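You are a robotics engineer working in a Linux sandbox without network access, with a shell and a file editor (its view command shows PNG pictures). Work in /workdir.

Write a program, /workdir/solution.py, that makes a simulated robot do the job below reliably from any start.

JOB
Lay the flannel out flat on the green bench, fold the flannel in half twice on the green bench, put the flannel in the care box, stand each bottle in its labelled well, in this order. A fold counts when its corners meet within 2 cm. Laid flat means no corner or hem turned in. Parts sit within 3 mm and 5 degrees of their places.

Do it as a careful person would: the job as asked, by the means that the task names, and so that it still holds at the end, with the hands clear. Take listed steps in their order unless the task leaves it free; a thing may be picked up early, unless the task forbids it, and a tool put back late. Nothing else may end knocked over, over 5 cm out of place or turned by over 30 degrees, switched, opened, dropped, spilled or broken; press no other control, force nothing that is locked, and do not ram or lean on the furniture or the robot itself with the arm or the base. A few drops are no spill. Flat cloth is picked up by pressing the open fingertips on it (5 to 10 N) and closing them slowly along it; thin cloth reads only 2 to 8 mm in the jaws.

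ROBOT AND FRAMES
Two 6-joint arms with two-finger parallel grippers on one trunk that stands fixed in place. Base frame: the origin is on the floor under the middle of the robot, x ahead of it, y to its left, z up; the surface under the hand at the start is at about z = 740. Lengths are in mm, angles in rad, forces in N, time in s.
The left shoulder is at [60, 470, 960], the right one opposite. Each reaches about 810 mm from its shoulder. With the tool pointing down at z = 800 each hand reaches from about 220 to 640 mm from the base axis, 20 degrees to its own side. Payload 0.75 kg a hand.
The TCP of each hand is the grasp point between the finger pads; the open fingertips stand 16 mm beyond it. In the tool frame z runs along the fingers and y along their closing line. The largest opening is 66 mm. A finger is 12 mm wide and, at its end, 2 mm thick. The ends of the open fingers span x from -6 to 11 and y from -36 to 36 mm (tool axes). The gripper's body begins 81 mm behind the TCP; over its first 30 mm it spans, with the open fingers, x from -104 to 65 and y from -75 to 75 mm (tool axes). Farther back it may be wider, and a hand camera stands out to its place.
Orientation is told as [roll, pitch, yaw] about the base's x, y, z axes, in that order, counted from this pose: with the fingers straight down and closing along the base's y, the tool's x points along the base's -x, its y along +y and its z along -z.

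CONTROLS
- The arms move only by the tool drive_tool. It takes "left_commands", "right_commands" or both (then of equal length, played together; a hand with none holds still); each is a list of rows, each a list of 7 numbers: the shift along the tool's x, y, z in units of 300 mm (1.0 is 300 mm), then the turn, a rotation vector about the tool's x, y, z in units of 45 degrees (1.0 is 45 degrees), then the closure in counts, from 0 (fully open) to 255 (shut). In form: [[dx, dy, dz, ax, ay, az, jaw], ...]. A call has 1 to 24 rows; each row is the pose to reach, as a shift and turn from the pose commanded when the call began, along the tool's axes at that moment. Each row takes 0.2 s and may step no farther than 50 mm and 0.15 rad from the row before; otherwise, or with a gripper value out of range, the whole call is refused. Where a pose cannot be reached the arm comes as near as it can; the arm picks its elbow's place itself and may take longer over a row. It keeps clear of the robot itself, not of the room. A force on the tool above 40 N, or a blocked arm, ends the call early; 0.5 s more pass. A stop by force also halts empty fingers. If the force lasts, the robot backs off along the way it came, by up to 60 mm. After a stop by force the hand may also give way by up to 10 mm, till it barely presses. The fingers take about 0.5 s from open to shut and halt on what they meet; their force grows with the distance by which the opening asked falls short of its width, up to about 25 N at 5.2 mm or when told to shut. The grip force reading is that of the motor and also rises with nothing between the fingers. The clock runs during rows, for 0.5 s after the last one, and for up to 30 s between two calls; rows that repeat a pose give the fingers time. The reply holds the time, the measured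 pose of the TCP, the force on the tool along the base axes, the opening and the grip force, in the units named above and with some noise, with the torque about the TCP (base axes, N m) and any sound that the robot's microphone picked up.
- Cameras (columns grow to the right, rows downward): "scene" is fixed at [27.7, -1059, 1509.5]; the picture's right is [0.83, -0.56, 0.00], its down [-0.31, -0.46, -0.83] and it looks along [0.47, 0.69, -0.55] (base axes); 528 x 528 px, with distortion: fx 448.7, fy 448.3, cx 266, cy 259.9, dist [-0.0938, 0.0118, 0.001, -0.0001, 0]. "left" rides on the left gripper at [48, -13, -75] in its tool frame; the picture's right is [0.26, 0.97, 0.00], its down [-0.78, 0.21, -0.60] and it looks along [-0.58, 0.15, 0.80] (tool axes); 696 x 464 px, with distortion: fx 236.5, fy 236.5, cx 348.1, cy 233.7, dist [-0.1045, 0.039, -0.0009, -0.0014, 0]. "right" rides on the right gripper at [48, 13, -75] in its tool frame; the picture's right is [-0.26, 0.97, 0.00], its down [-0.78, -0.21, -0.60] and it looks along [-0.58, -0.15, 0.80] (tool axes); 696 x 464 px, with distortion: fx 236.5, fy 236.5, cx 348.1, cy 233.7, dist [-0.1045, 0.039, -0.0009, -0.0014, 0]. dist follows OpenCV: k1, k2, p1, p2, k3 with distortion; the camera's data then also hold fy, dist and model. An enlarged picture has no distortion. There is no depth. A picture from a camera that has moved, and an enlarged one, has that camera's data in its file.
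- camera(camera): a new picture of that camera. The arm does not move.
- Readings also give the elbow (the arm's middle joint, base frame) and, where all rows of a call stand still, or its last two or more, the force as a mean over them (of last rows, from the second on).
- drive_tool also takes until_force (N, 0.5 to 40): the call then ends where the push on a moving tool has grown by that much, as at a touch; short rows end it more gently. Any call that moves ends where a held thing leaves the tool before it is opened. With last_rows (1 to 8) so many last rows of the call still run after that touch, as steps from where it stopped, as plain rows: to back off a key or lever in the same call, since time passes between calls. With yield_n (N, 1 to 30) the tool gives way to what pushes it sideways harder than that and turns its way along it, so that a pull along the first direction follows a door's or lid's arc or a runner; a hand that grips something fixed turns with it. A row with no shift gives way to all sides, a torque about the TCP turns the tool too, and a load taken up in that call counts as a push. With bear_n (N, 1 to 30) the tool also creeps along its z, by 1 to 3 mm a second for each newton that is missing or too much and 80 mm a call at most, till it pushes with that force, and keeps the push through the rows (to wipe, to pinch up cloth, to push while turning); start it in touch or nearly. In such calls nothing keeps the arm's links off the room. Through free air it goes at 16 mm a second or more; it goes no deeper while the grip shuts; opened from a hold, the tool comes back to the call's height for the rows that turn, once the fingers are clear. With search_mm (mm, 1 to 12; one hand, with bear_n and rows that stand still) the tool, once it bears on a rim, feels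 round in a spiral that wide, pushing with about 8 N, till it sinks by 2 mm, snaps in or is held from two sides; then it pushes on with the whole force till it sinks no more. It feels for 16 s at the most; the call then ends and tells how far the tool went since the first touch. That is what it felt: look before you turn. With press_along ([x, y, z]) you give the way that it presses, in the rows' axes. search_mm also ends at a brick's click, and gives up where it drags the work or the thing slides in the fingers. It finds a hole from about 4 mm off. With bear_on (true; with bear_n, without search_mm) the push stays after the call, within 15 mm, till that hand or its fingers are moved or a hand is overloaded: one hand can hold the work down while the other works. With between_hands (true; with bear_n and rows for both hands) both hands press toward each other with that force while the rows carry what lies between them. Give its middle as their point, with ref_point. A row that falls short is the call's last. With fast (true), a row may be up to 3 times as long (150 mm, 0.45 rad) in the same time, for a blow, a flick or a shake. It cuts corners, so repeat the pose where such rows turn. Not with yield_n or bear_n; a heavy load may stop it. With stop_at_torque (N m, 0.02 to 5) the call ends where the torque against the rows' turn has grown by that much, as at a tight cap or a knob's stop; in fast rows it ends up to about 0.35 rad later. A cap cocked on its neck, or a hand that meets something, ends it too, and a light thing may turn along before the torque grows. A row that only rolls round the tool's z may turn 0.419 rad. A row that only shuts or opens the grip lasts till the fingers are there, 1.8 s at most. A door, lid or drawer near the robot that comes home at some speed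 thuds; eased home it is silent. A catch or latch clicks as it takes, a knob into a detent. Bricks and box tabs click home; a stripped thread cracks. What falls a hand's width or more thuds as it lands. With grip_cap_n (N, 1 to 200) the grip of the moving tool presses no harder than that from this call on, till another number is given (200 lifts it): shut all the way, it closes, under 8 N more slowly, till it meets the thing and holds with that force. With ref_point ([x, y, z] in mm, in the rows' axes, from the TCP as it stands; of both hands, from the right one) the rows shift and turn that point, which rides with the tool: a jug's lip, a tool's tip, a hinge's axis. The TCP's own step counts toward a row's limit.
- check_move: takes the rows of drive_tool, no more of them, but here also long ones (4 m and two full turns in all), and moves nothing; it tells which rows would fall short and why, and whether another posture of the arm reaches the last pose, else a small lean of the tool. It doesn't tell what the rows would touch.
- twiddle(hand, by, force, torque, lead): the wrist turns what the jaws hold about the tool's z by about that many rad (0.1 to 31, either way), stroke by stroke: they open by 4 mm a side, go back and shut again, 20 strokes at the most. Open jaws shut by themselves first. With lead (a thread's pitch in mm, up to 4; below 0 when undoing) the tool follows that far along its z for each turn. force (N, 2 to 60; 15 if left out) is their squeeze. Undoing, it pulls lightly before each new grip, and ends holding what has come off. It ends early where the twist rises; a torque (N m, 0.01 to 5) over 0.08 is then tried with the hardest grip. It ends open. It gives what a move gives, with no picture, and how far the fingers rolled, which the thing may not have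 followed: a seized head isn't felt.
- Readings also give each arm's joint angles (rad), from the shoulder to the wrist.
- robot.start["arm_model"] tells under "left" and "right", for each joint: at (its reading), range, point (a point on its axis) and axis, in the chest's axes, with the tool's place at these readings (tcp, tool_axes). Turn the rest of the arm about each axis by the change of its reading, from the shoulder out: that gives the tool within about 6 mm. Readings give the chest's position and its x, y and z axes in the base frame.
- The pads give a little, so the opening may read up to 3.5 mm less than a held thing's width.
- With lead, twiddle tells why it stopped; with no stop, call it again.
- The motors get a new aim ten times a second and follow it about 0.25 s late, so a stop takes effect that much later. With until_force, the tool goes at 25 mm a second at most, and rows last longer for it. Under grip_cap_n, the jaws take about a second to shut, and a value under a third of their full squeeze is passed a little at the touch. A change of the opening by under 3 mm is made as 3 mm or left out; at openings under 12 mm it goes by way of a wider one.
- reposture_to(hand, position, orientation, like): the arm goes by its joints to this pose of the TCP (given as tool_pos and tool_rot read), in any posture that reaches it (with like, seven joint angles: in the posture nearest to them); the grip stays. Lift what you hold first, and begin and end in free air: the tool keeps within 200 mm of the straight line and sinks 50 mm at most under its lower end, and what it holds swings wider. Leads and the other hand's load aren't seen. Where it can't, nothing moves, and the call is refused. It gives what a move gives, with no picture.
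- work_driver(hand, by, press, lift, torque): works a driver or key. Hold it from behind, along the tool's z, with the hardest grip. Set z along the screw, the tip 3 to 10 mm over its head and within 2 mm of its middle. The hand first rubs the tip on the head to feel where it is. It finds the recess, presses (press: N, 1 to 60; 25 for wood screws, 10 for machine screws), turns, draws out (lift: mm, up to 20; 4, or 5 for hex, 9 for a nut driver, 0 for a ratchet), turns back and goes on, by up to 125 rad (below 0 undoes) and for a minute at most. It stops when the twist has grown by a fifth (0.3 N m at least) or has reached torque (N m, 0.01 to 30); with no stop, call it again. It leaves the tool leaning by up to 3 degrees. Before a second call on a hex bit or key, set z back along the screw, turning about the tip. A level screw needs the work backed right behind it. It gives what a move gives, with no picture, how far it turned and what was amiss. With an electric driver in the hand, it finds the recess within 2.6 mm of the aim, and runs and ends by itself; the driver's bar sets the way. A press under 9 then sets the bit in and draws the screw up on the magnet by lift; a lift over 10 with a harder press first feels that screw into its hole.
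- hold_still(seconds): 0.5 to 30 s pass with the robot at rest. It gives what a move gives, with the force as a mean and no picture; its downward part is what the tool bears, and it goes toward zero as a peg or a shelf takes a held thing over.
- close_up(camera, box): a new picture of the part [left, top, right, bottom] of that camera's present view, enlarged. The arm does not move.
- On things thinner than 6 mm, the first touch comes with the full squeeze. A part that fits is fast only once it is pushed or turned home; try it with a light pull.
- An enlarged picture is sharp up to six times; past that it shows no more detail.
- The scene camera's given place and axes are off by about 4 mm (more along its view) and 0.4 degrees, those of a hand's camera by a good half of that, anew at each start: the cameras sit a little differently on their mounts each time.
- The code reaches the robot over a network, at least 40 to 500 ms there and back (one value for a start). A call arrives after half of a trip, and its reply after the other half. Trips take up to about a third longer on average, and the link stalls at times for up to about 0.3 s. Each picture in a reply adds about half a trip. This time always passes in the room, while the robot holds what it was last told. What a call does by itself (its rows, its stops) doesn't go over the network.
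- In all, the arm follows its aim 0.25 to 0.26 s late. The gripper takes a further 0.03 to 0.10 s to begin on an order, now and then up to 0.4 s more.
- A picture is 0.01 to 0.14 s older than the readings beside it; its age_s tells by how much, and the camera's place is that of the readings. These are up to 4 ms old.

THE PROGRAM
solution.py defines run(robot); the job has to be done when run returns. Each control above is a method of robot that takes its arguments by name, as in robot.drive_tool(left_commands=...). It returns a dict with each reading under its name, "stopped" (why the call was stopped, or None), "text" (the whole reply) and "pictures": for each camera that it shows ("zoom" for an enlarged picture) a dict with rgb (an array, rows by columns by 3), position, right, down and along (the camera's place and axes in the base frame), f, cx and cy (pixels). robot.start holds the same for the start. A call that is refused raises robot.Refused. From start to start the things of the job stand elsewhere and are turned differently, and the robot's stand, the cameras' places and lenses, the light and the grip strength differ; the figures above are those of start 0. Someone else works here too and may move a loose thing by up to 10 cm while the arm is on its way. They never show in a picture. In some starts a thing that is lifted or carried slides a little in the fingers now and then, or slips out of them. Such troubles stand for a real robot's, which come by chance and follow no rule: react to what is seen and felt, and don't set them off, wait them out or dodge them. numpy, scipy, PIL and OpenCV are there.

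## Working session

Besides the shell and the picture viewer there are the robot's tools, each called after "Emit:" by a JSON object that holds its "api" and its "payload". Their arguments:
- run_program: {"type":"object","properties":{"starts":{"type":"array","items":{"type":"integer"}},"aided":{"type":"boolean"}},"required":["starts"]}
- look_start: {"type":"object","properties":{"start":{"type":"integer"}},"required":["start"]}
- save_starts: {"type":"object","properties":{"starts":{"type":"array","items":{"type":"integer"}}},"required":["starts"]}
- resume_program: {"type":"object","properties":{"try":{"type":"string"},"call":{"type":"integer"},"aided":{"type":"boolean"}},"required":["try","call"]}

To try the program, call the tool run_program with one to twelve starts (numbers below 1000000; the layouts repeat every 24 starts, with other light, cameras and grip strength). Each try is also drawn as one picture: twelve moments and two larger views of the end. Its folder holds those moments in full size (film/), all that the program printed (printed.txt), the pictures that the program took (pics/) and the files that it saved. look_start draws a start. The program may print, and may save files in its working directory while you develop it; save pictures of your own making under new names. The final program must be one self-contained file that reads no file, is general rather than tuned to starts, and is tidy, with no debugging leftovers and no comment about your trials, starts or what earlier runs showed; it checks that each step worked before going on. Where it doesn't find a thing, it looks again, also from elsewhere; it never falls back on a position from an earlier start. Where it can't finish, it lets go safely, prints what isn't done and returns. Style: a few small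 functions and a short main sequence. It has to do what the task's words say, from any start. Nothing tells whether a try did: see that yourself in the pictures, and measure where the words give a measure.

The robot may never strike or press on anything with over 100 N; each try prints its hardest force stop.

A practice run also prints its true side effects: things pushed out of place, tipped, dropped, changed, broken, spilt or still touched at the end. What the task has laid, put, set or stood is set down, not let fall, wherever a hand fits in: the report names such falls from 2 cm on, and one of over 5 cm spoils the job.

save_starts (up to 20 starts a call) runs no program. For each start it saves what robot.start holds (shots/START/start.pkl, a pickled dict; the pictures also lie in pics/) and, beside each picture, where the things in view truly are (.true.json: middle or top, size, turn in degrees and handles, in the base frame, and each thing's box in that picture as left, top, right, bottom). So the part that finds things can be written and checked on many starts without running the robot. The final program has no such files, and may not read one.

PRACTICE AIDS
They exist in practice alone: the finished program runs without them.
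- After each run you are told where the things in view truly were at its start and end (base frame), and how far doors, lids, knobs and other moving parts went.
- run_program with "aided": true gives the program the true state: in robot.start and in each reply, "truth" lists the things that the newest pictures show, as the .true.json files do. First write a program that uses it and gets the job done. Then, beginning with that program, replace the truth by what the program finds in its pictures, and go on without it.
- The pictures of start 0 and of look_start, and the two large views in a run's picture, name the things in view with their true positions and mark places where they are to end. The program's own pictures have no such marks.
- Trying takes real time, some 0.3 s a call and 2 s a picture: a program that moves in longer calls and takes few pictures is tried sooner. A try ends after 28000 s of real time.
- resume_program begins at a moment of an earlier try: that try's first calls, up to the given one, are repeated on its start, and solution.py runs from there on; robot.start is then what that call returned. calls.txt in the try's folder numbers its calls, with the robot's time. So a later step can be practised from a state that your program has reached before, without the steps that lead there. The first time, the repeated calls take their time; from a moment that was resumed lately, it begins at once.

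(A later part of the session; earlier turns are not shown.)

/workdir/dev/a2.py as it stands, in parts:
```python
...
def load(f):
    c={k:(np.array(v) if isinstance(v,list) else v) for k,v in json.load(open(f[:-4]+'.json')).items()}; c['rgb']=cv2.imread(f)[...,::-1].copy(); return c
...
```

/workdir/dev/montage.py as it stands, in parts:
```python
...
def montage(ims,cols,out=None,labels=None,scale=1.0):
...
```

```bash
cd /workdir; cat dev/e2.py; echo ------; cat dev/e3.py; echo ------; cat dev/a8.py; echo -----; cat dev/a9.py; echo ----; cat dev/a2.py dev/a4.py dev/a7.py dev/mv.py
```

```text
def run(robot):
    b=Bot2(robot)
    OFF['left'][:]=[-0.56,-0.05,0.1,1.24,0.57,-5.54]; OFF['right'][:]=[2.05,-0.48,0.21,-4.38,-0.32,3.83]
    try:
        t=b.cloth('start',150)
        C=np.array(t['own_corners']); c=C[1]; inn=unit((V(*t['centre'])-c)*[1,1,0])
        P=c+inn*22; h='left'
        R=orient(heading(h,P),0.25)
        b.pinch(h,P,R,dbg='p1')
        b.cloth('pinched',150)
        b.tmove(h,V(P[0],P[1],900),R); b.show(h); b.cloth('lift1')
        b.tmove(h,V(450,220,1200),orient(heading(h,V(450,220,0)),0.9)); b.show(h); b.cloth('lift2',300)
        b.note(robot.hold_still(seconds=2),'hold'); b.cloth('lift3',300)
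        b.dump(b.cam('left'),'l')
        b.tgo({h:[(V(450,220,1130),orient(heading(h,V(450,220,0)),0.9)),(V(450,500,900),orient(0,0.3)),(V(450,400,800),orient(-0.2,0.3)),(V(450,100,790),orient(-0.7,0.3))]}); b.show(h); b.cloth('drag',300)
    finally: b.save()
------
def run(robot):
    b=Bot(robot)
    box=V(*b.thing('care box','top')['top']); bench=box+V(130,264,-4)
    rng=np.random.default_rng(1)
    P=[bench+V(-297,y,0) for y in np.linspace(-540,540,28)]; Q=[bench+V(x,s*547,0) for x in np.linspace(-290,290,15) for s in (1,-1)]
    C=[box+V(x,y,28) for x in (-108,0,108) for y in (109,-26,-161)]
    def vis(c,X):
        X=np.array(X); uv=project(c,X); ok=((X-c['position'])@c['along']>50)&(uv[:,0]>10)&(uv[:,0]<686)&(uv[:,1]>10)&((uv[:,1]<160)|((np.abs(uv[:,0]-348)<70)&(uv[:,1]<450)))
        return (ok/np.linalg.norm(X-c['position'],axis=1)*400).sum()
    b.go({h:[(SH[h]+V(230,150*s,90),orient(0.58*s,0.3))] for h,s in (('left',1),('right',-1))})
    b.cam('scene')
    for y in (-300,300): b.zoom_at(bench+V(0,y,0),420)
    for k in range(14):
        g={}
        for h in SH:
            for _ in range(3000):
                p=V(rng.uniform(250,600),rng.uniform(60,520) if h=='left' else rng.uniform(-650,-150),rng.uniform(880,1080))
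                if p[0]>bench[0]+120: continue
                R=orient(heading(h,p),rng.uniform(-0.25,0.8),0)@rv([rng.uniform(-.25,.25),0,0])@rv([0,0,rng.uniform(-1.7,1.7)])
                if not 280<np.linalg.norm(p-199.7*R[:,2]-SH[h])<590: continue
                sg=1 if h=='right' else -1
                c=dict(position=p+R@V(48,13*sg,-75),right=R@V(-.26*sg,.97,0),down=R@V(-.78,-.21*sg,-.6),along=R@V(-.58,-.15*sg,.8),f=236,cx=348,cy=232)
                if (vis(c,P)>4 and vis(c,Q)>4) or vis(c,C)>7: break
            g[h]=[(p,R)]
        b.go(g,hold=1)
        for h in SH: b.cam(h)
    b.save()
------
import sys,glob,json
sys.path.insert(0,'dev')
from lib import *
exec(open('dev/lib2.py').read())
from a2 import load
from a3 import moved
from a4 import balance
from scipy.optimize import least_squares
from scipy.ndimage import map_coordinates
np.set_printoptions(precision=2,suppress=True,linewidth=220)
def model(box,bench,c,H):
    P=[];N=[];K=[]
    cs=np.array([[108,109],[-108,109],[-108,-161],[108,-161]]); ns=np.array([[0,1,0],[-1,0,0],[0,-1,0],[1,0,0]],float)
    for i in range(4):
        a,b=cs[i],cs[(i+1)%4]; facing=(c['position']-box-V(*a,0))@ns[i]
        for t in np.linspace(.06,.94,16):
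            P.append(box+V(*(a+(b-a)*t),-4 if facing>0 else 28)+ns[i]*H[3]); N.append(ns[i]); K.append(0)
    for y in np.linspace(-530,530,40):
        P.append(bench+V(-H[0],y,0)); N.append(V(1,0,0)); K.append(1)
        P.append(bench+V(H[1],y,0)); N.append(V(-1,0,0)); K.append(2)
    for x in np.linspace(-280,280,24):
        for s in (-1,1): P.append(bench+V(x,s*H[2],0)); N.append(V(0,-s,0)); K.append(3)
    return np.array(P),np.array(N),np.array(K)
def edges(c,P,N,K,w):
    f=cv2.GaussianBlur(c['rgb'].astype(np.float32),(0,0),0.7)
    uv=project(c,P); T=project(c,P+np.cross(N,V(0,0,1)))-uv; n=np.c_[T[:,1],-T[:,0]]; n/=np.linalg.norm(n,axis=1)[:,None]+1e-9
    n*=np.sign(((project(c,P+N)-uv)*n).sum(1))[:,None]
    s=np.arange(-w-3,w+3.01,.5); X=(uv[:,None]+n[:,None]*s[None,:,None]).astype(np.float32)
    C=cv2.remap(f,X[...,0],X[...,1],cv2.INTER_LINEAR); R_,G_,B_=C[...,0],C[...,1],C[...,2]
    prof=np.clip(G_-np.maximum(R_,B_),-12,None)
    d=(prof[:,2:]-prof[:,:-2])[:,5:-5]; k=np.arange(len(P))
    green=(G_>1.15*R_)&(G_>1.15*B_)&(G_>35); other=np.where(K[:,None]==0,(B_>1.1*R_)&(B_>.95*G_),(R_>.92*G_)&(G_>30))
    good=green[:,11:-1]&(other[:,1:-11]|other[:,3:-9]); i=(d*cv2.dilate(good.astype(np.uint8),np.ones((1,7)))).argmax(1); d=d*good.any(1)[:,None]
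    ok=(d.max(1)>4)&(i>0)&(i<d.shape[1]-1)&(uv[:,0]>8)&(uv[:,1]>8)&(uv[:,0]<c['rgb'].shape[1]-8)&(uv[:,1]<c['rgb'].shape[0]-8)&((P-c['position'])@c['along']>30)
    i=np.clip(i,1,d.shape[1]-2); a,b0,c0=d[k,i-1],d[k,i],d[k,i+1]; off=0.5*(a-c0)/(a-2*b0+c0-1e-6)
    return uv+n*(s[i+6]+0.5*np.clip(off,-1,1))[:,None],n,ok
def torque(v):
    A,O=v['AO']; com=v['p']+v['R']@V(-8,0,-100)
    return np.cross(com-O,V(0,0,-1))[3:]*A[3:]@np.ones(3)
def true_cam(v,x,mode):
    c=v['c']; A,O=v['AO']; w=x[:6].copy()
    if mode>0: w[3:]+=x[12:15]*np.tanh(torque(v)/mode)
    w=np.radians(w)
    dr=w@A+v['R']@np.radians(x[6:9]); dp=(w[:,None]*np.cross(A,c['position']-O)).sum(0)+v['R']@x[9:12]
    return moved(c,np.r_[dr,dp])
def views(run):
    st=pickle.load(open(run+'/log.pkl','rb')); log=[l for l in st if l['pics']]; out=[]
    box=next(V(*t['top']) for l in st for t in l['reply'].get('truth',[]) if t['name']=='care box' and 'top' in t); bench=box+V(130,264,-4)
    for f,l in zip(sorted(glob.glob(run+'/pics/*.png'))[3:],log):
        h=list(l['pics'])[0]; v=dict(h=h,c=balance(load(f),bench))
        if h in SH:
            v.update(R=rpy(l['state'][h+'_tool_rot']),p=np.array(l['state'][h+'_tool_pos']),q=l['state'][h+'_joint angles']); v['AO']=chain(h,v['p'],v['R'])
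        out.append(v)
    return out,box,bench
SIG=np.array([3]*6+[.25]*3+[1.2]*3+[1]*3)
H=[298,296,547,0]
def solve(vs,box,bench,x,mode,W=(28,16,10,6,4,3)):
    for w in W:
        D=[]
        for v in vs:
            d=true_cam(v,x,mode); P,N,K=model(box,bench,d,H); E,n,ok=edges(d,P,N,K,w); D.append((P[ok],E[ok],n[ok],K[ok],N[ok]))
        f=lambda x: np.concatenate([((project(true_cam(v,x,mode),P)-E)*n).sum(1) for v,(P,E,n,K,N) in zip(vs,D)]+[x/SIG*3])
        s=least_squares(f,x,loss='soft_l1',f_scale=w/6,max_nfev=8); x=s.x
    return x,D,np.mean(np.minimum(np.abs(s.fun),2))
if __name__=='__main__':
    data=[]
    for run in sorted(glob.glob('runs/006*')):
        vs,box,bench=views(run)
        sc=[v['c'] for v in vs if v['h']=='zoom']; y=np.r_[np.zeros(6),H]
        for w in (16,8,4,3):
            D=[]
            for c in sc:
                d=moved(c,y[:6]); E,n,ok=edges(d,*model(box,bench,d,y[6:]),w); D.append((E,n,ok))
            f=lambda y: np.concatenate([((project(moved(c,y[:6]),model(box,bench,c,y[6:])[0])-E)*n).sum(1)[ok] for c,(E,n,ok) in zip(sc,D)]+[y[:3]/.004,y[3:6]/3])
            s=least_squares(f,y,loss='soft_l1',f_scale=w/6,x_scale=[.01]*3+[2]*7); y=s.x
        print(run,'scene',np.degrees(y[:3]),y[3:],np.median(np.abs(s.fun)))
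        for h in SH:
            v=[u for u in vs if u['h']==h]
            x,D,res=solve(v,box,bench,np.zeros(15),0); print(' ',h,x[:12],'res %.2f'%res)
            for mode in (15,):
                x2,D2,res=solve(v,box,bench,x,mode,(8,5,3)); print('   ',mode,x2,'res %.2f'%res)
            data.append((run,h,[{k:(u[k] if k!='c' else {a:b for a,b in u[k].items() if a!='rgb'}) for k in u} for u in v],solve(v,box,bench,x2,15,(5,))[1],x2))
    pickle.dump(data,open('dev/cal.pkl','wb'))
-----
import sys
sys.path.insert(0,'dev')
from a8 import *
data=pickle.load(open('dev/cal.pkl','rb'))
def fitall(err,sig,label,show=False):
    tot=[]
    for run,h,vs,D,x in data:
        def cam(i,y):
            v=vs[i]; dr,dp=err(y[6:],v); c=v['c']
            dp=dp+rv(dr)@(c['position']-v['p'])-(c['position']-v['p'])+v['R']@y[3:6]
            return moved(c,np.r_[dr+v['R']@np.radians(y[:3]),dp])
        S=np.r_[[.15]*3,[1.3]*3,sig]
        def f(y):
            return np.concatenate([((project(cam(i,y),P)-E)*n).sum(1) for i,(P,E,n,K,N) in enumerate(D)]+[y/S*3])
        y=least_squares(f,np.zeros(len(S)),max_nfev=5).x
        s=least_squares(f,y,loss='soft_l1',f_scale=.5,max_nfev=10); r=np.mean(np.minimum(np.abs(s.fun[:-len(S)]),2)); tot.append(r)
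        if show: print(run[-7:],h,'%.2f'%r,s.x[3:6],np.round(s.x[6:],1))
    print(label,np.round(np.mean(tot),3),np.array(tot))
def J(y,v):
    A,O=v['AO']; w=np.radians(y); return w@A,(w[:,None]*np.cross(A,v['p']-O)).sum(0)
fitall(J,[3]*6,'plain')
fitall(lambda y,v:(J(y[:6],v)[0],J(y[6:],v)[1]),[3]*12,'split',True)
fitall(lambda y,v:(J(y[:6],v)[0]+v['R']@np.radians(y[6:9]),J(y[:6],v)[1]+v['R']@y[9:]),[3]*9+[8]*3,'hand',True)
fitall(lambda y,v:(J(y[:6],v)[0]+np.radians(y[6:9]),J(y[:6],v)[1]+y[9:]),[3]*9+[8]*3,'base',True)
----
import sys,glob,json
sys.path.insert(0,'dev')
from lib import *
from montage import montage
def load(f):
    c={k:(np.array(v) if isinstance(v,list) else v) for k,v in json.load(open(f[:-4]+'.json')).items()}; c['rgb']=cv2.imread(f)[...,::-1].copy(); return c
if __name__=='__main__':
    box=V(368,-244,744)
    C=box+np.array([[108,109,28],[-108,109,28],[-108,-161,28],[108,-161,28]])
    ims=[]
    for f in sorted(glob.glob('runs/004_start22/pics/*.png'))[3:][::2]:
        c=load(f); im=c['rgb'][...,::-1].copy()
        for u in project(c,C): cv2.circle(im,tuple(u.astype(int)),3,(0,0,255),-1)
        ims.append(im)
    montage(ims,3,'dev/m0.png',scale=0.85)
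import sys,glob,json
sys.path.insert(0,'dev')
from lib import *
from kin import *
from a2 import load
import a3
from a3 import moved,edges
from montage import montage
from scipy.optimize import least_squares
from scipy.ndimage import map_coordinates
G=[22.2,-130.5,-52,59.5,18.8,14.6]
def model(box,bench,c):
    P,N,K=a3.model(box,c,G,None)
    P=list(P);N=list(N);K=list(K)
    for y in np.linspace(-530,530,40):
        P.append(bench+V(-290+G0[0],y,0)); N.append(V(1,0,0)); K.append(2)
    for x in np.linspace(-280,280,24):
        for s in (-1,1): P.append(bench+V(x,s*(540-G0[0]),0)); N.append(V(0,-s,0)); K.append(2)
    return np.array(P),np.array(N),np.array(K)
G0=[3]
def balance(c,bench):
    Q=bench+np.array([[x,y,0] for x in np.linspace(-280,280,30) for y in np.linspace(-530,530,50)])
    u=project(c,Q); h,w=c['rgb'].shape[:2]; ok=(u[:,0]>0)&(u[:,1]>0)&(u[:,0]<w-1)&(u[:,1]<h-1)&((Q-c['position'])@c['along']>20)
    col=cv2.GaussianBlur(c['rgb'],(0,0),1.5)[u[ok,1].astype(int),u[ok,0].astype(int)].astype(float)
    col=col[(col[:,1]>col[:,0])&(col[:,1]>col[:,2])&(col[:,1]>40)]
    g=np.median(col,0); d=dict(c); d['rgb']=np.clip(c['rgb']*(V(85,115,85)/g),0,255).astype(np.uint8); return d
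def edges(c,P,N,K,w):
    r,g,b=a3.feats(c['rgb'])
    uv=project(c,P); T=project(c,P+np.cross(N,V(0,0,1)))-uv; n=np.c_[T[:,1],-T[:,0]]; n/=np.linalg.norm(n,axis=1)[:,None]+1e-9
    n*=np.sign(((project(c,P+N)-uv)*n).sum(1))[:,None]
    s=np.arange(-w-3,w+3.01,.5); X=uv[:,None]+n[:,None]*s[None,:,None]
    S=lambda im: map_coordinates(im,[X[...,1],X[...,0]],order=1,mode='nearest')
    R_,G_,B_=S(r),S(g),S(b)
    prof=np.where(K[:,None]==0,-R_,np.where(K[:,None]==1,G_,G_-R_))
    d=(prof[:,2:]-prof[:,:-2])[:,5:-5]; i=d.argmax(1); k=np.arange(len(P)); j=i+6
    o=np.clip(j+5,0,len(s)-1); m=np.clip(j-5,0,len(s)-1)
    green=(G_[k,o]>1.15*R_[k,o])&(G_[k,o]>1.15*B_[k,o])
    ok=np.where(K==0,(R_[k,m]>1.25*B_[k,m])&(R_[k,m]>80)&(d.max(1)>12),np.where(K==1,green&(B_[k,m]>1.1*R_[k,m])&(d.max(1)>5),green&(R_[k,m]>G_[k,m])&(G_[k,m]>30)&(d.max(1)>5)))
    ok&=(i>0)&(i<d.shape[1]-1)&(uv[:,0]>8)&(uv[:,1]>8)&(uv[:,0]<c['rgb'].shape[1]-8)&(uv[:,1]<c['rgb'].shape[0]-8)&((P-c['position'])@c['along']>30)
    i=np.clip(i,1,d.shape[1]-2); a,b0,c0=d[k,i-1],d[k,i],d[k,i+1]; off=0.5*(a-c0)/(a-2*b0+c0-1e-6)
    return uv+n*(s[i+6]+0.5*np.clip(off,-1,1))[:,None],n,ok
def true_cam(v,x):
    c=v['c']; A,O=v['AO']; w=np.radians(x[:6])
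    dr=w@A+v['R']@np.radians(x[6:9]); dp=(w[:,None]*np.cross(A,c['position']-O)).sum(0)+v['R']@x[9:12]
    return moved(c,np.r_[dr,dp])
def views(run,h,bench):
    st=pickle.load(open(run+'/log.pkl','rb')); am=pickle.load(open('shots/0/start.pkl','rb'))['arm_model'][h]
    log=[l for l in st if l['kind']=='cam']; out=[]
    fs=[f for f in sorted(glob.glob(run+'/pics/*.png'))[3:] if 'zoom' not in f]
    for f,l in zip(fs,log):
        if h in l['pics']:
            q=l['state'][h+'_joint angles']
            out.append(dict(c=balance(load(f),bench),q=q,AO=joints(am,q),R=rpy(l['state'][h+'_tool_rot']),p=np.array(l['state'][h+'_tool_pos'])))
    return out
SIG=np.array([3]*6+[.25]*3+[2]*3)
def solve(vs,box,bench,x):
    for w in (24,16,10,6,4,3,3):
        D=[]
        for v in vs:
            d=true_cam(v,x); P,N,K=model(box,bench,d); E,n,ok=edges(d,P,N,K,w); D.append((P[ok],E[ok],n[ok]))
        f=lambda x: np.concatenate([((project(true_cam(v,x),P)-E)*n).sum(1) for v,(P,E,n) in zip(vs,D)]+[x/SIG*3])
        s=least_squares(f,x,loss='soft_l1',f_scale=w/6); x=s.x
    return x,D,np.median(np.abs(s.fun))
if __name__=='__main__':
    box=V(368,-244,744); bench=V(498,20,740); ims=[]
    for run in ('runs/004_start22','runs/004_start46'):
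        for h in SH:
            vs=views(run,h,bench); x,D,res=solve(vs,box,bench,np.zeros(12))
            print(run,h,np.round(x,2).tolist(),'res %.2f'%res)
            for v,(P,E,n) in zip(vs,D):
                d=true_cam(v,x); f=lambda y: np.r_[((project(moved(d,y),P)-E)*n).sum(1),y[3:]*.1]
                y=least_squares(f,np.zeros(6),loss='soft_l1',f_scale=.5,x_scale=[.01]*3+[2]*3).x
                dp=rv(y[:3])@(v['p']-d['position'])+d['position']+y[3:]-v['p']
                A,O=v['AO']; tcp=(np.radians(x[:6])[:,None]*np.cross(A,v['p']-O)).sum(0)
                print('   n',len(P),'res rot',np.degrees(y[:3]),'res tcp',dp,'model tcp',tcp,'rot',x[:6]@A)
                im=d['rgb'][...,::-1].copy()
                for u in project(d,model(box,bench,d)[0]):
                    if np.abs(u).max()<2000: cv2.circle(im,tuple(np.round(u).astype(int)),1,(0,0,255),-1)
                ims.append(im)
    montage(ims[1:48:4],3,'dev/m0.png',scale=0.85)
import sys,glob
sys.path.insert(0,'dev')
from lib import *
from a2 import load
from montage import montage
def ortho(c,x0,x1,y0,y1,res,z=740):
    X,Y=np.meshgrid(np.arange(x1,x0,-res),np.arange(y1,y0,-res),indexing='ij')
    u=project(c,np.c_[X.ravel(),Y.ravel(),np.full(X.size,z)]).astype(np.float32).reshape(*X.shape,2)
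    return cv2.remap(c['rgb'],u[...,0],u[...,1],cv2.INTER_LINEAR)
if __name__=='__main__':
  ims=[]
  for r in sorted(glob.glob('runs/006*')):
    f=sorted(glob.glob(r+'/pics/*.png'))[3:6]
    ims.append(ortho(load(f[0]),150,950,-800,650,2)[...,::-1])
    ims.append(cv2.resize(np.hstack([cv2.imread(x) for x in f[1:]]),(725,362)))
  montage(ims[:8],2,'dev/m0.png')
import sys,glob,cv2,os
sys.path.insert(0,'/workdir/dev')
from montage import montage
pat=sys.argv[1]; cols=int(sys.argv[2]) if len(sys.argv)>2 else 4; sc=float(sys.argv[3]) if len(sys.argv)>3 else .75
f=sorted(glob.glob(pat))
if len(sys.argv)>4: f=eval('f['+sys.argv[4]+']')
ims=[cv2.imread(x) for x in f]
ims=[cv2.resize(i,None,fx=528/max(i.shape[:2]),fy=528/max(i.shape[:2]),interpolation=cv2.INTER_AREA) for i in ims]
montage(ims,cols,'/workdir/dev/m0.png',[(x.split('/')[-2].split('start')[-1]+' ' if '*' in pat.split('/')[1] else '')+os.path.basename(x)[:-4] for x in f],sc); print(len(f))
```

View /workdir/start0/pics/000_scene.png

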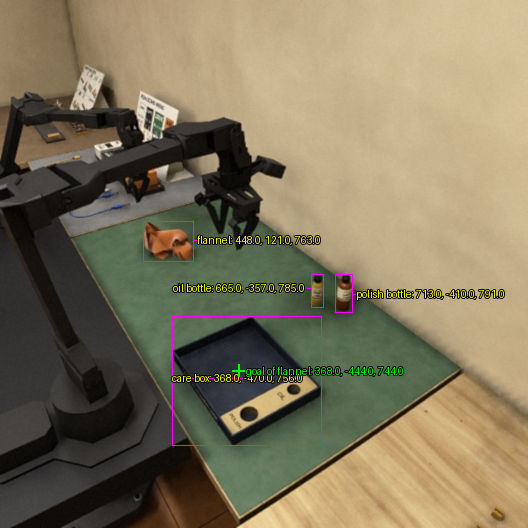

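```bash
cd /workdir; cat > dev/tab.py <<'E'
import json,glob,pickle,numpy as np
for s in range(24):
    T={}
    for f in glob.glob(f'shots/{s}/pics/*.true.json'):
        d=json.load(open(f))
        d=d if isinstance(d,list) else d.get('things',d)
        for t in d:
            T.setdefault(t['name'],{}).update(t)
    st=pickle.load(open(f'shots/{s}/start.pkl','rb'))
    g=lambda n,k='centre': np.round(T[n][k][:2]).astype(int).tolist() if n in T and k in T[n] else None
    print(s,'box',g('care box','top'),'fl',g('flannel'),'oil',g('oil bottle'),'pol',g('polish bottle'),'cam',np.round(st['pictures']['scene']['position']).astype(int).tolist(),'L',np.round(st['left_tool_pos']).astype(int).tolist(),'R',np.round(st['right_tool_pos']).astype(int).tolist())
print(T)
E
python3 dev/tab.py
```

```text
0 box [368, -444] fl [448, 121] oil [665, -357] pol [713, -410] cam [28, -1059, 1510] L [349, 46, 991] R [387, -410, 1073]
1 box [368, -344] fl [422, 139] oil [656, -238] pol [543, -327] cam [491, 561, 1844] L [274, 89, 1078] R [340, -243, 1094]
2 box [368, -394] fl [394, 102] oil [696, -484] pol [616, -368] cam [676, -1084, 1468] L [346, 67, 1026] R [355, -336, 1004]
3 box [368, -444] fl [356, 153] oil [625, -499] pol [718, -466] cam [646, -1140, 1474] L [286, 33, 1055] R [291, -341, 1026]
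4 box [368, -344] fl [460, 199] oil [573, -292] pol [630, -526] cam [-233, -842, 1990] L [341, 90, 1043] R [338, -245, 1073]
5 box [418, -294] fl [389, 224] oil [685, -476] pol [599, -290] cam [397, -1056, 2074] L [273, 95, 1057] R [304, -738, 1007]
6 box [418, -394] fl [501, 163] oil [664, -347] pol [671, -431] cam [49, -802, 1736] L [351, 27, 965] R [259, -773, 1006]
7 box [418, -244] fl [424, 238] oil [603, -184] pol [605, -277] cam [669, -1053, 1479] L [380, 171, 990] R [338, -702, 1017]
8 box [368, -344] fl [387, 231] oil [541, -353] pol [633, -211] cam [-849, -1689, 2103] L [341, 89, 966] R [464, -332, 991]
9 box [468, -244] fl [495, 362] oil [734, -336] pol [709, -231] cam [395, 920, 2037] L [366, 200, 1016] R [333, -709, 1043]
10 box [468, -344] fl [456, 218] oil [651, -315] pol [757, -342] cam [513, 501, 1842] L [342, 81, 966] R [291, -748, 1055]
11 box [418, -294] fl [526, 308] oil [662, -428] pol [657, -338] cam [339, 536, 1849] L [342, 83, 1011] R [304, -739, 1065]
12 box [368, -344] fl [478, 189] oil [704, -268] pol [622, -233] cam [626, -990, 1647] L [338, 104, 1017] R [294, -748, 1050]
13 box [368, -344] fl [464, 234] oil [668, -443] pol [613, -206] cam [668, -1082, 2038] L [341, 91, 1041] R [284, -754, 1004]
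14 box [418, -244] fl [449, 288] oil [648, -292] pol [581, -433] cam [221, 1129, 1778] L [270, 104, 1060] R [326, -718, 1062]
15 box [368, -244] fl [359, 308] oil [582, -58] pol [571, -374] cam [634, -889, 1695] L [302, 185, 1092] R [342, -699, 1077]
16 box [368, -244] fl [432, 366] oil [616, -323] pol [532, -155] cam [571, 793, 1663] L [325, 139, 1062] R [339, -701, 1025]
17 box [368, -344] fl [385, 196] oil [545, -346] pol [663, -259] cam [360, 817, 2039] L [274, 93, 1070] R [286, -752, 985]
18 box [468, -244] fl [461, 294] oil [502, -76] pol [680, -195] cam [404, -1013, 1548] L [324, 140, 1030] R [344, -692, 964]
19 box [418, -294] fl [453, 261] oil [577, -341] pol [687, -327] cam [406, 845, 1534] L [277, 82, 1071] R [309, -734, 1050]
20 box [368, -344] fl [374, 155] oil [559, -325] pol [747, -301] cam [403, 698, 1732] L [342, 87, 1021] R [406, -304, 1010]
21 box [418, -294] fl [438, 212] oil [662, -366] pol [650, -289] cam [647, 520, 1856] L [335, 112, 1020] R [310, -734, 1062]
22 box [368, -244] fl [372, 298] oil [500, -66] pol [594, -344] cam [654, -759, 1702] L [325, 136, 1001] R [391, -141, 967]
23 box [368, -344] fl [481, 212] oil [637, -235] pol [528, -308] cam [270, -914, 1725] L [334, 116, 1003] R [290, -751, 1052]
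{'flannel': {'name': 'flannel', 'centre': [481.0, 212.0, 763.0], 'corners': [[441.0, 330.0, 751.0], [446.0, 121.0, 745.0], [528.0, 157.0, 770.0], [515.0, 359.0, 742.0]], 'top_z': 813.0, 'own_corners': [[515.0, 192.0, 741.0], [446.0, 121.0, 745.0], [416.0, 186.0, 741.0], [515.0, 359.0, 742.0]], 'lies_open': 0.26, 'box': [312, 180, 429, 263]}, 'green bench': {'name': 'green bench', 'top': [498.0, -80.0, 740.0], 'size': [1080.0, 580.0], 'yaw': -90.0}, 'care box': {'name': 'care box', 'top': [368.0, -344.0, 744.0], 'size': [208.0, 206.0], 'yaw': -90.0}, 'polish bottle': {'name': 'polish bottle', 'centre': [528.0, -308.0, 791.0], 'size': [36.0, 36.0, 102.0], 'yaw': 105.0, 'tilt': 0, 'foot_top_z': [740.0, 842.0], 'box': [-92, 140, 22, 175]}, 'oil bottle': {'name': 'oil bottle', 'centre': [637.0, -235.0, 785.0], 'size': [28.0, 28.0, 90.0], 'yaw': 59.0, 'tilt': 0, 'foot_top_z': [740.0, 830.0], 'box': [28, 265, 71, 278]}, 'saddle': {'name': 'saddle', 'centre': [558.0, -880.0, 747.0], 'size': [16.0, 13.0, 15.0], 'yaw': -83.0, 'tilt': 0, 'foot_top_z': [740.0, 755.0], 'box': [313, 255, 323, 265]}, 'height wheel': {'name': 'height wheel', 'centre': [363.0, -945.0, 744.0], 'size': [22.0, 22.0, 8.0], 'yaw': -90.0, 'tilt': 0, 'foot_top_z': [740.0, 748.0], 'box': [237, 180, 251, 194]}, 'tailpiece': {'name': 'tailpiece', 'centre': [473.0, -935.0, 747.0], 'size': [19.0, 98.0, 14.0], 'yaw': -92.0, 'tilt': 0, 'foot_top_z': [740.0, 754.0], 'box': [278, 231, 290, 256]}}
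```

```bash
cd /workdir; python3 - <<'E'
import sys,cv2
sys.path.insert(0,'dev')
from montage import montage
ims=[cv2.imread(f'shots/{s}/pics/000_scene.png') for s in (2,8,14,18,4,16)]
montage(ims,3,'dev/m0.png',scale=1.0)
E
ls runs/005_start22 runs/005_start22/pics; cat dev/montage.py
```

```text
runs/005_start22:
calls.txt
film
film.png
log.pkl
pics
printed.txt
solution.py
v001_start.png
v005_p1_hover.png
v008_p1_shut.png
v009_pinched.png
v011_lift1.png
v013_lift2.png
v015_lift3.png
v016_l.png
v018_drag.png

runs/005_start22/pics:
000_left.json
000_left.png
000_right.json
000_right.png
000_scene.json
000_scene.png
001_zoom.json
001_zoom.png
005_left.json
005_left.png
009_left.json
009_left.png
011_zoom.json
011_zoom.png
013_zoom.json
013_zoom.png
016_zoom.json
016_zoom.png
018_zoom.json
018_zoom.png
019_left.json
019_left.png
022_zoom.json
022_zoom.png
import sys,cv2,numpy as np
def montage(ims,cols,out=None,labels=None,scale=1.0):
    ims=[cv2.resize(i,None,fx=scale,fy=scale,interpolation=cv2.INTER_AREA if scale<1 else cv2.INTER_CUBIC) if scale!=1 else i.copy() for i in ims]
    h=max(i.shape[0] for i in ims); w=max(i.shape[1] for i in ims)
    rows=(len(ims)+cols-1)//cols
    M=np.zeros((rows*h,cols*w,3),np.uint8)
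    for k,i in enumerate(ims):
        if i.ndim==2: i=cv2.cvtColor(i,cv2.COLOR_GRAY2BGR)
        if labels: cv2.putText(i,str(labels[k]),(4,16),0,0.55,(0,255,255),2)
        M[k//cols*h:k//cols*h+i.shape[0],k%cols*w:k%cols*w+i.shape[1]]=i
    if out: cv2.imwrite(out,M)
    return M
```

View /workdir/dev/m0.png

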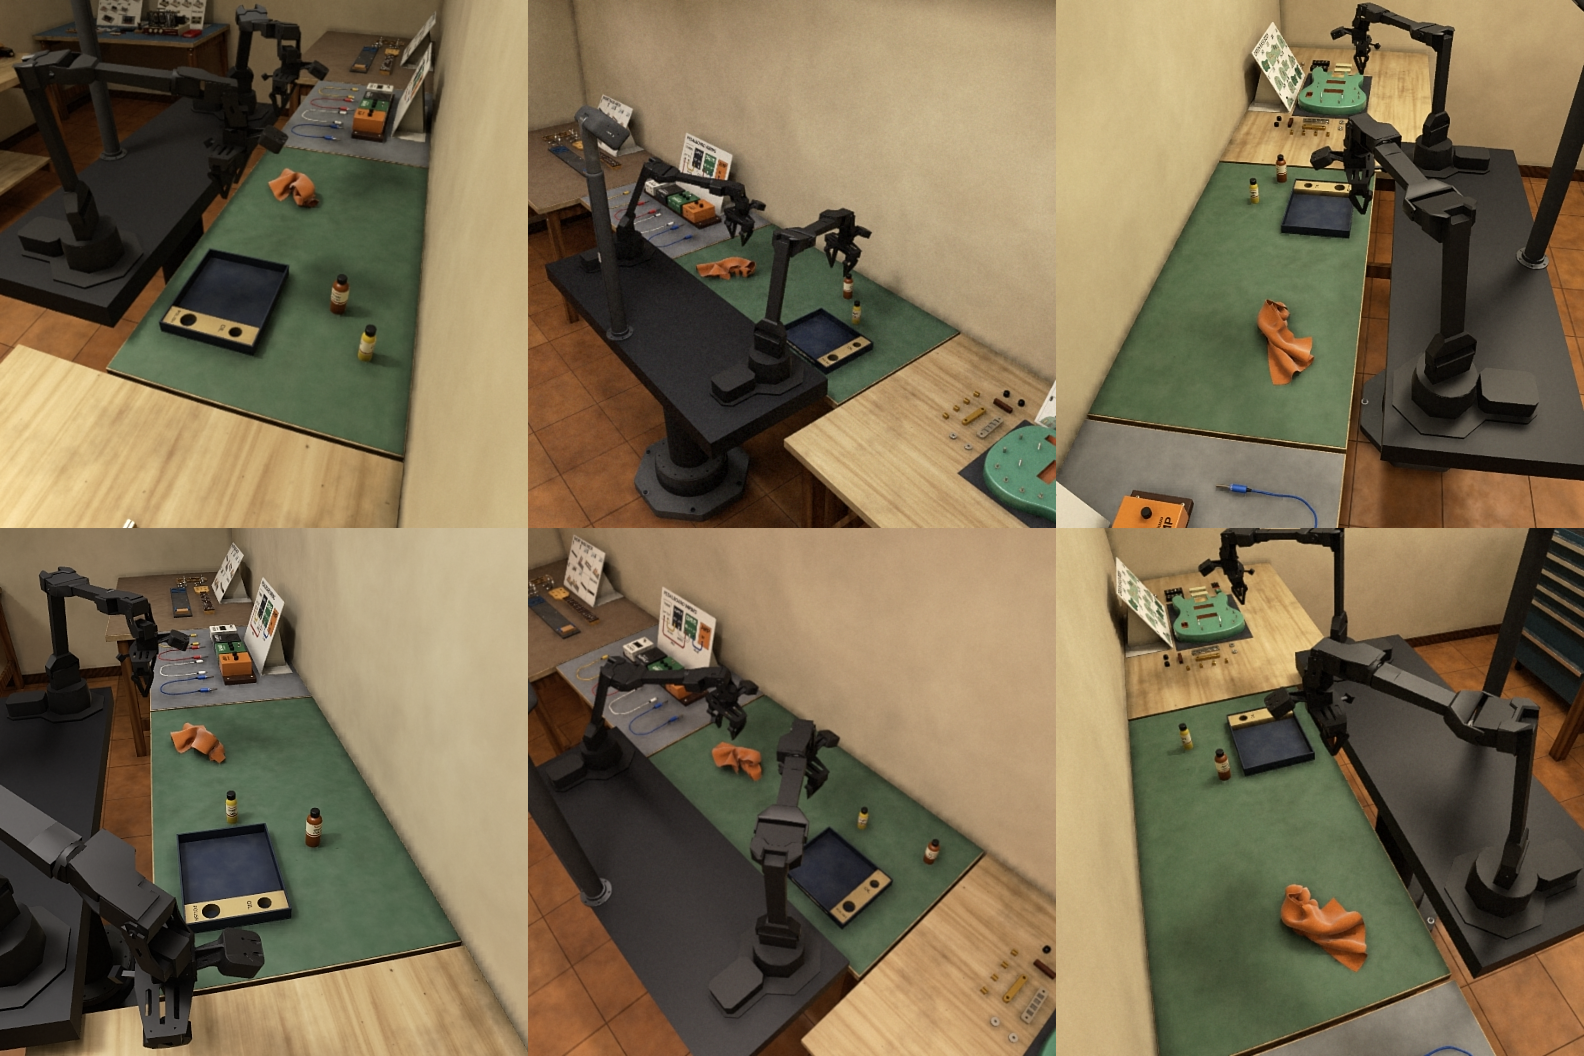

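```bash
cd /workdir; python3 - <<'E'
import sys,cv2,pickle,glob
sys.path.insert(0,'dev')
from montage import montage
f=sorted(glob.glob('runs/006_start0/pics/*left.png'))
ims=[cv2.imread(x) for x in (f[3],'runs/005_start22/pics/005_left.png','runs/005_start22/pics/009_left.png','runs/005_start22/pics/019_left.png')]
montage(ims,2,'dev/m0.png',scale=1.0)
for s in range(0,24,3):
    st=pickle.load(open(f'shots/{s}/start.pkl','rb')); print(st['chest position'],st['left_finger_gap'],end=' | ')
E
```

```text
[0.0, 0.0, 959.9] 66.1 | [0.1, -0.1, 960.1] 66.0 | [-0.0, 0.1, 960.0] 66.0 | [0.0, -0.1, 960.2] 66.0 | [0.1, -0.1, 960.1] 66.0 | [-0.0, 0.1, 959.9] 66.0 | [-0.1, 0.0, 960.0] 66.0 | [0.1, 0.1, 960.0] 66.0 | 
```

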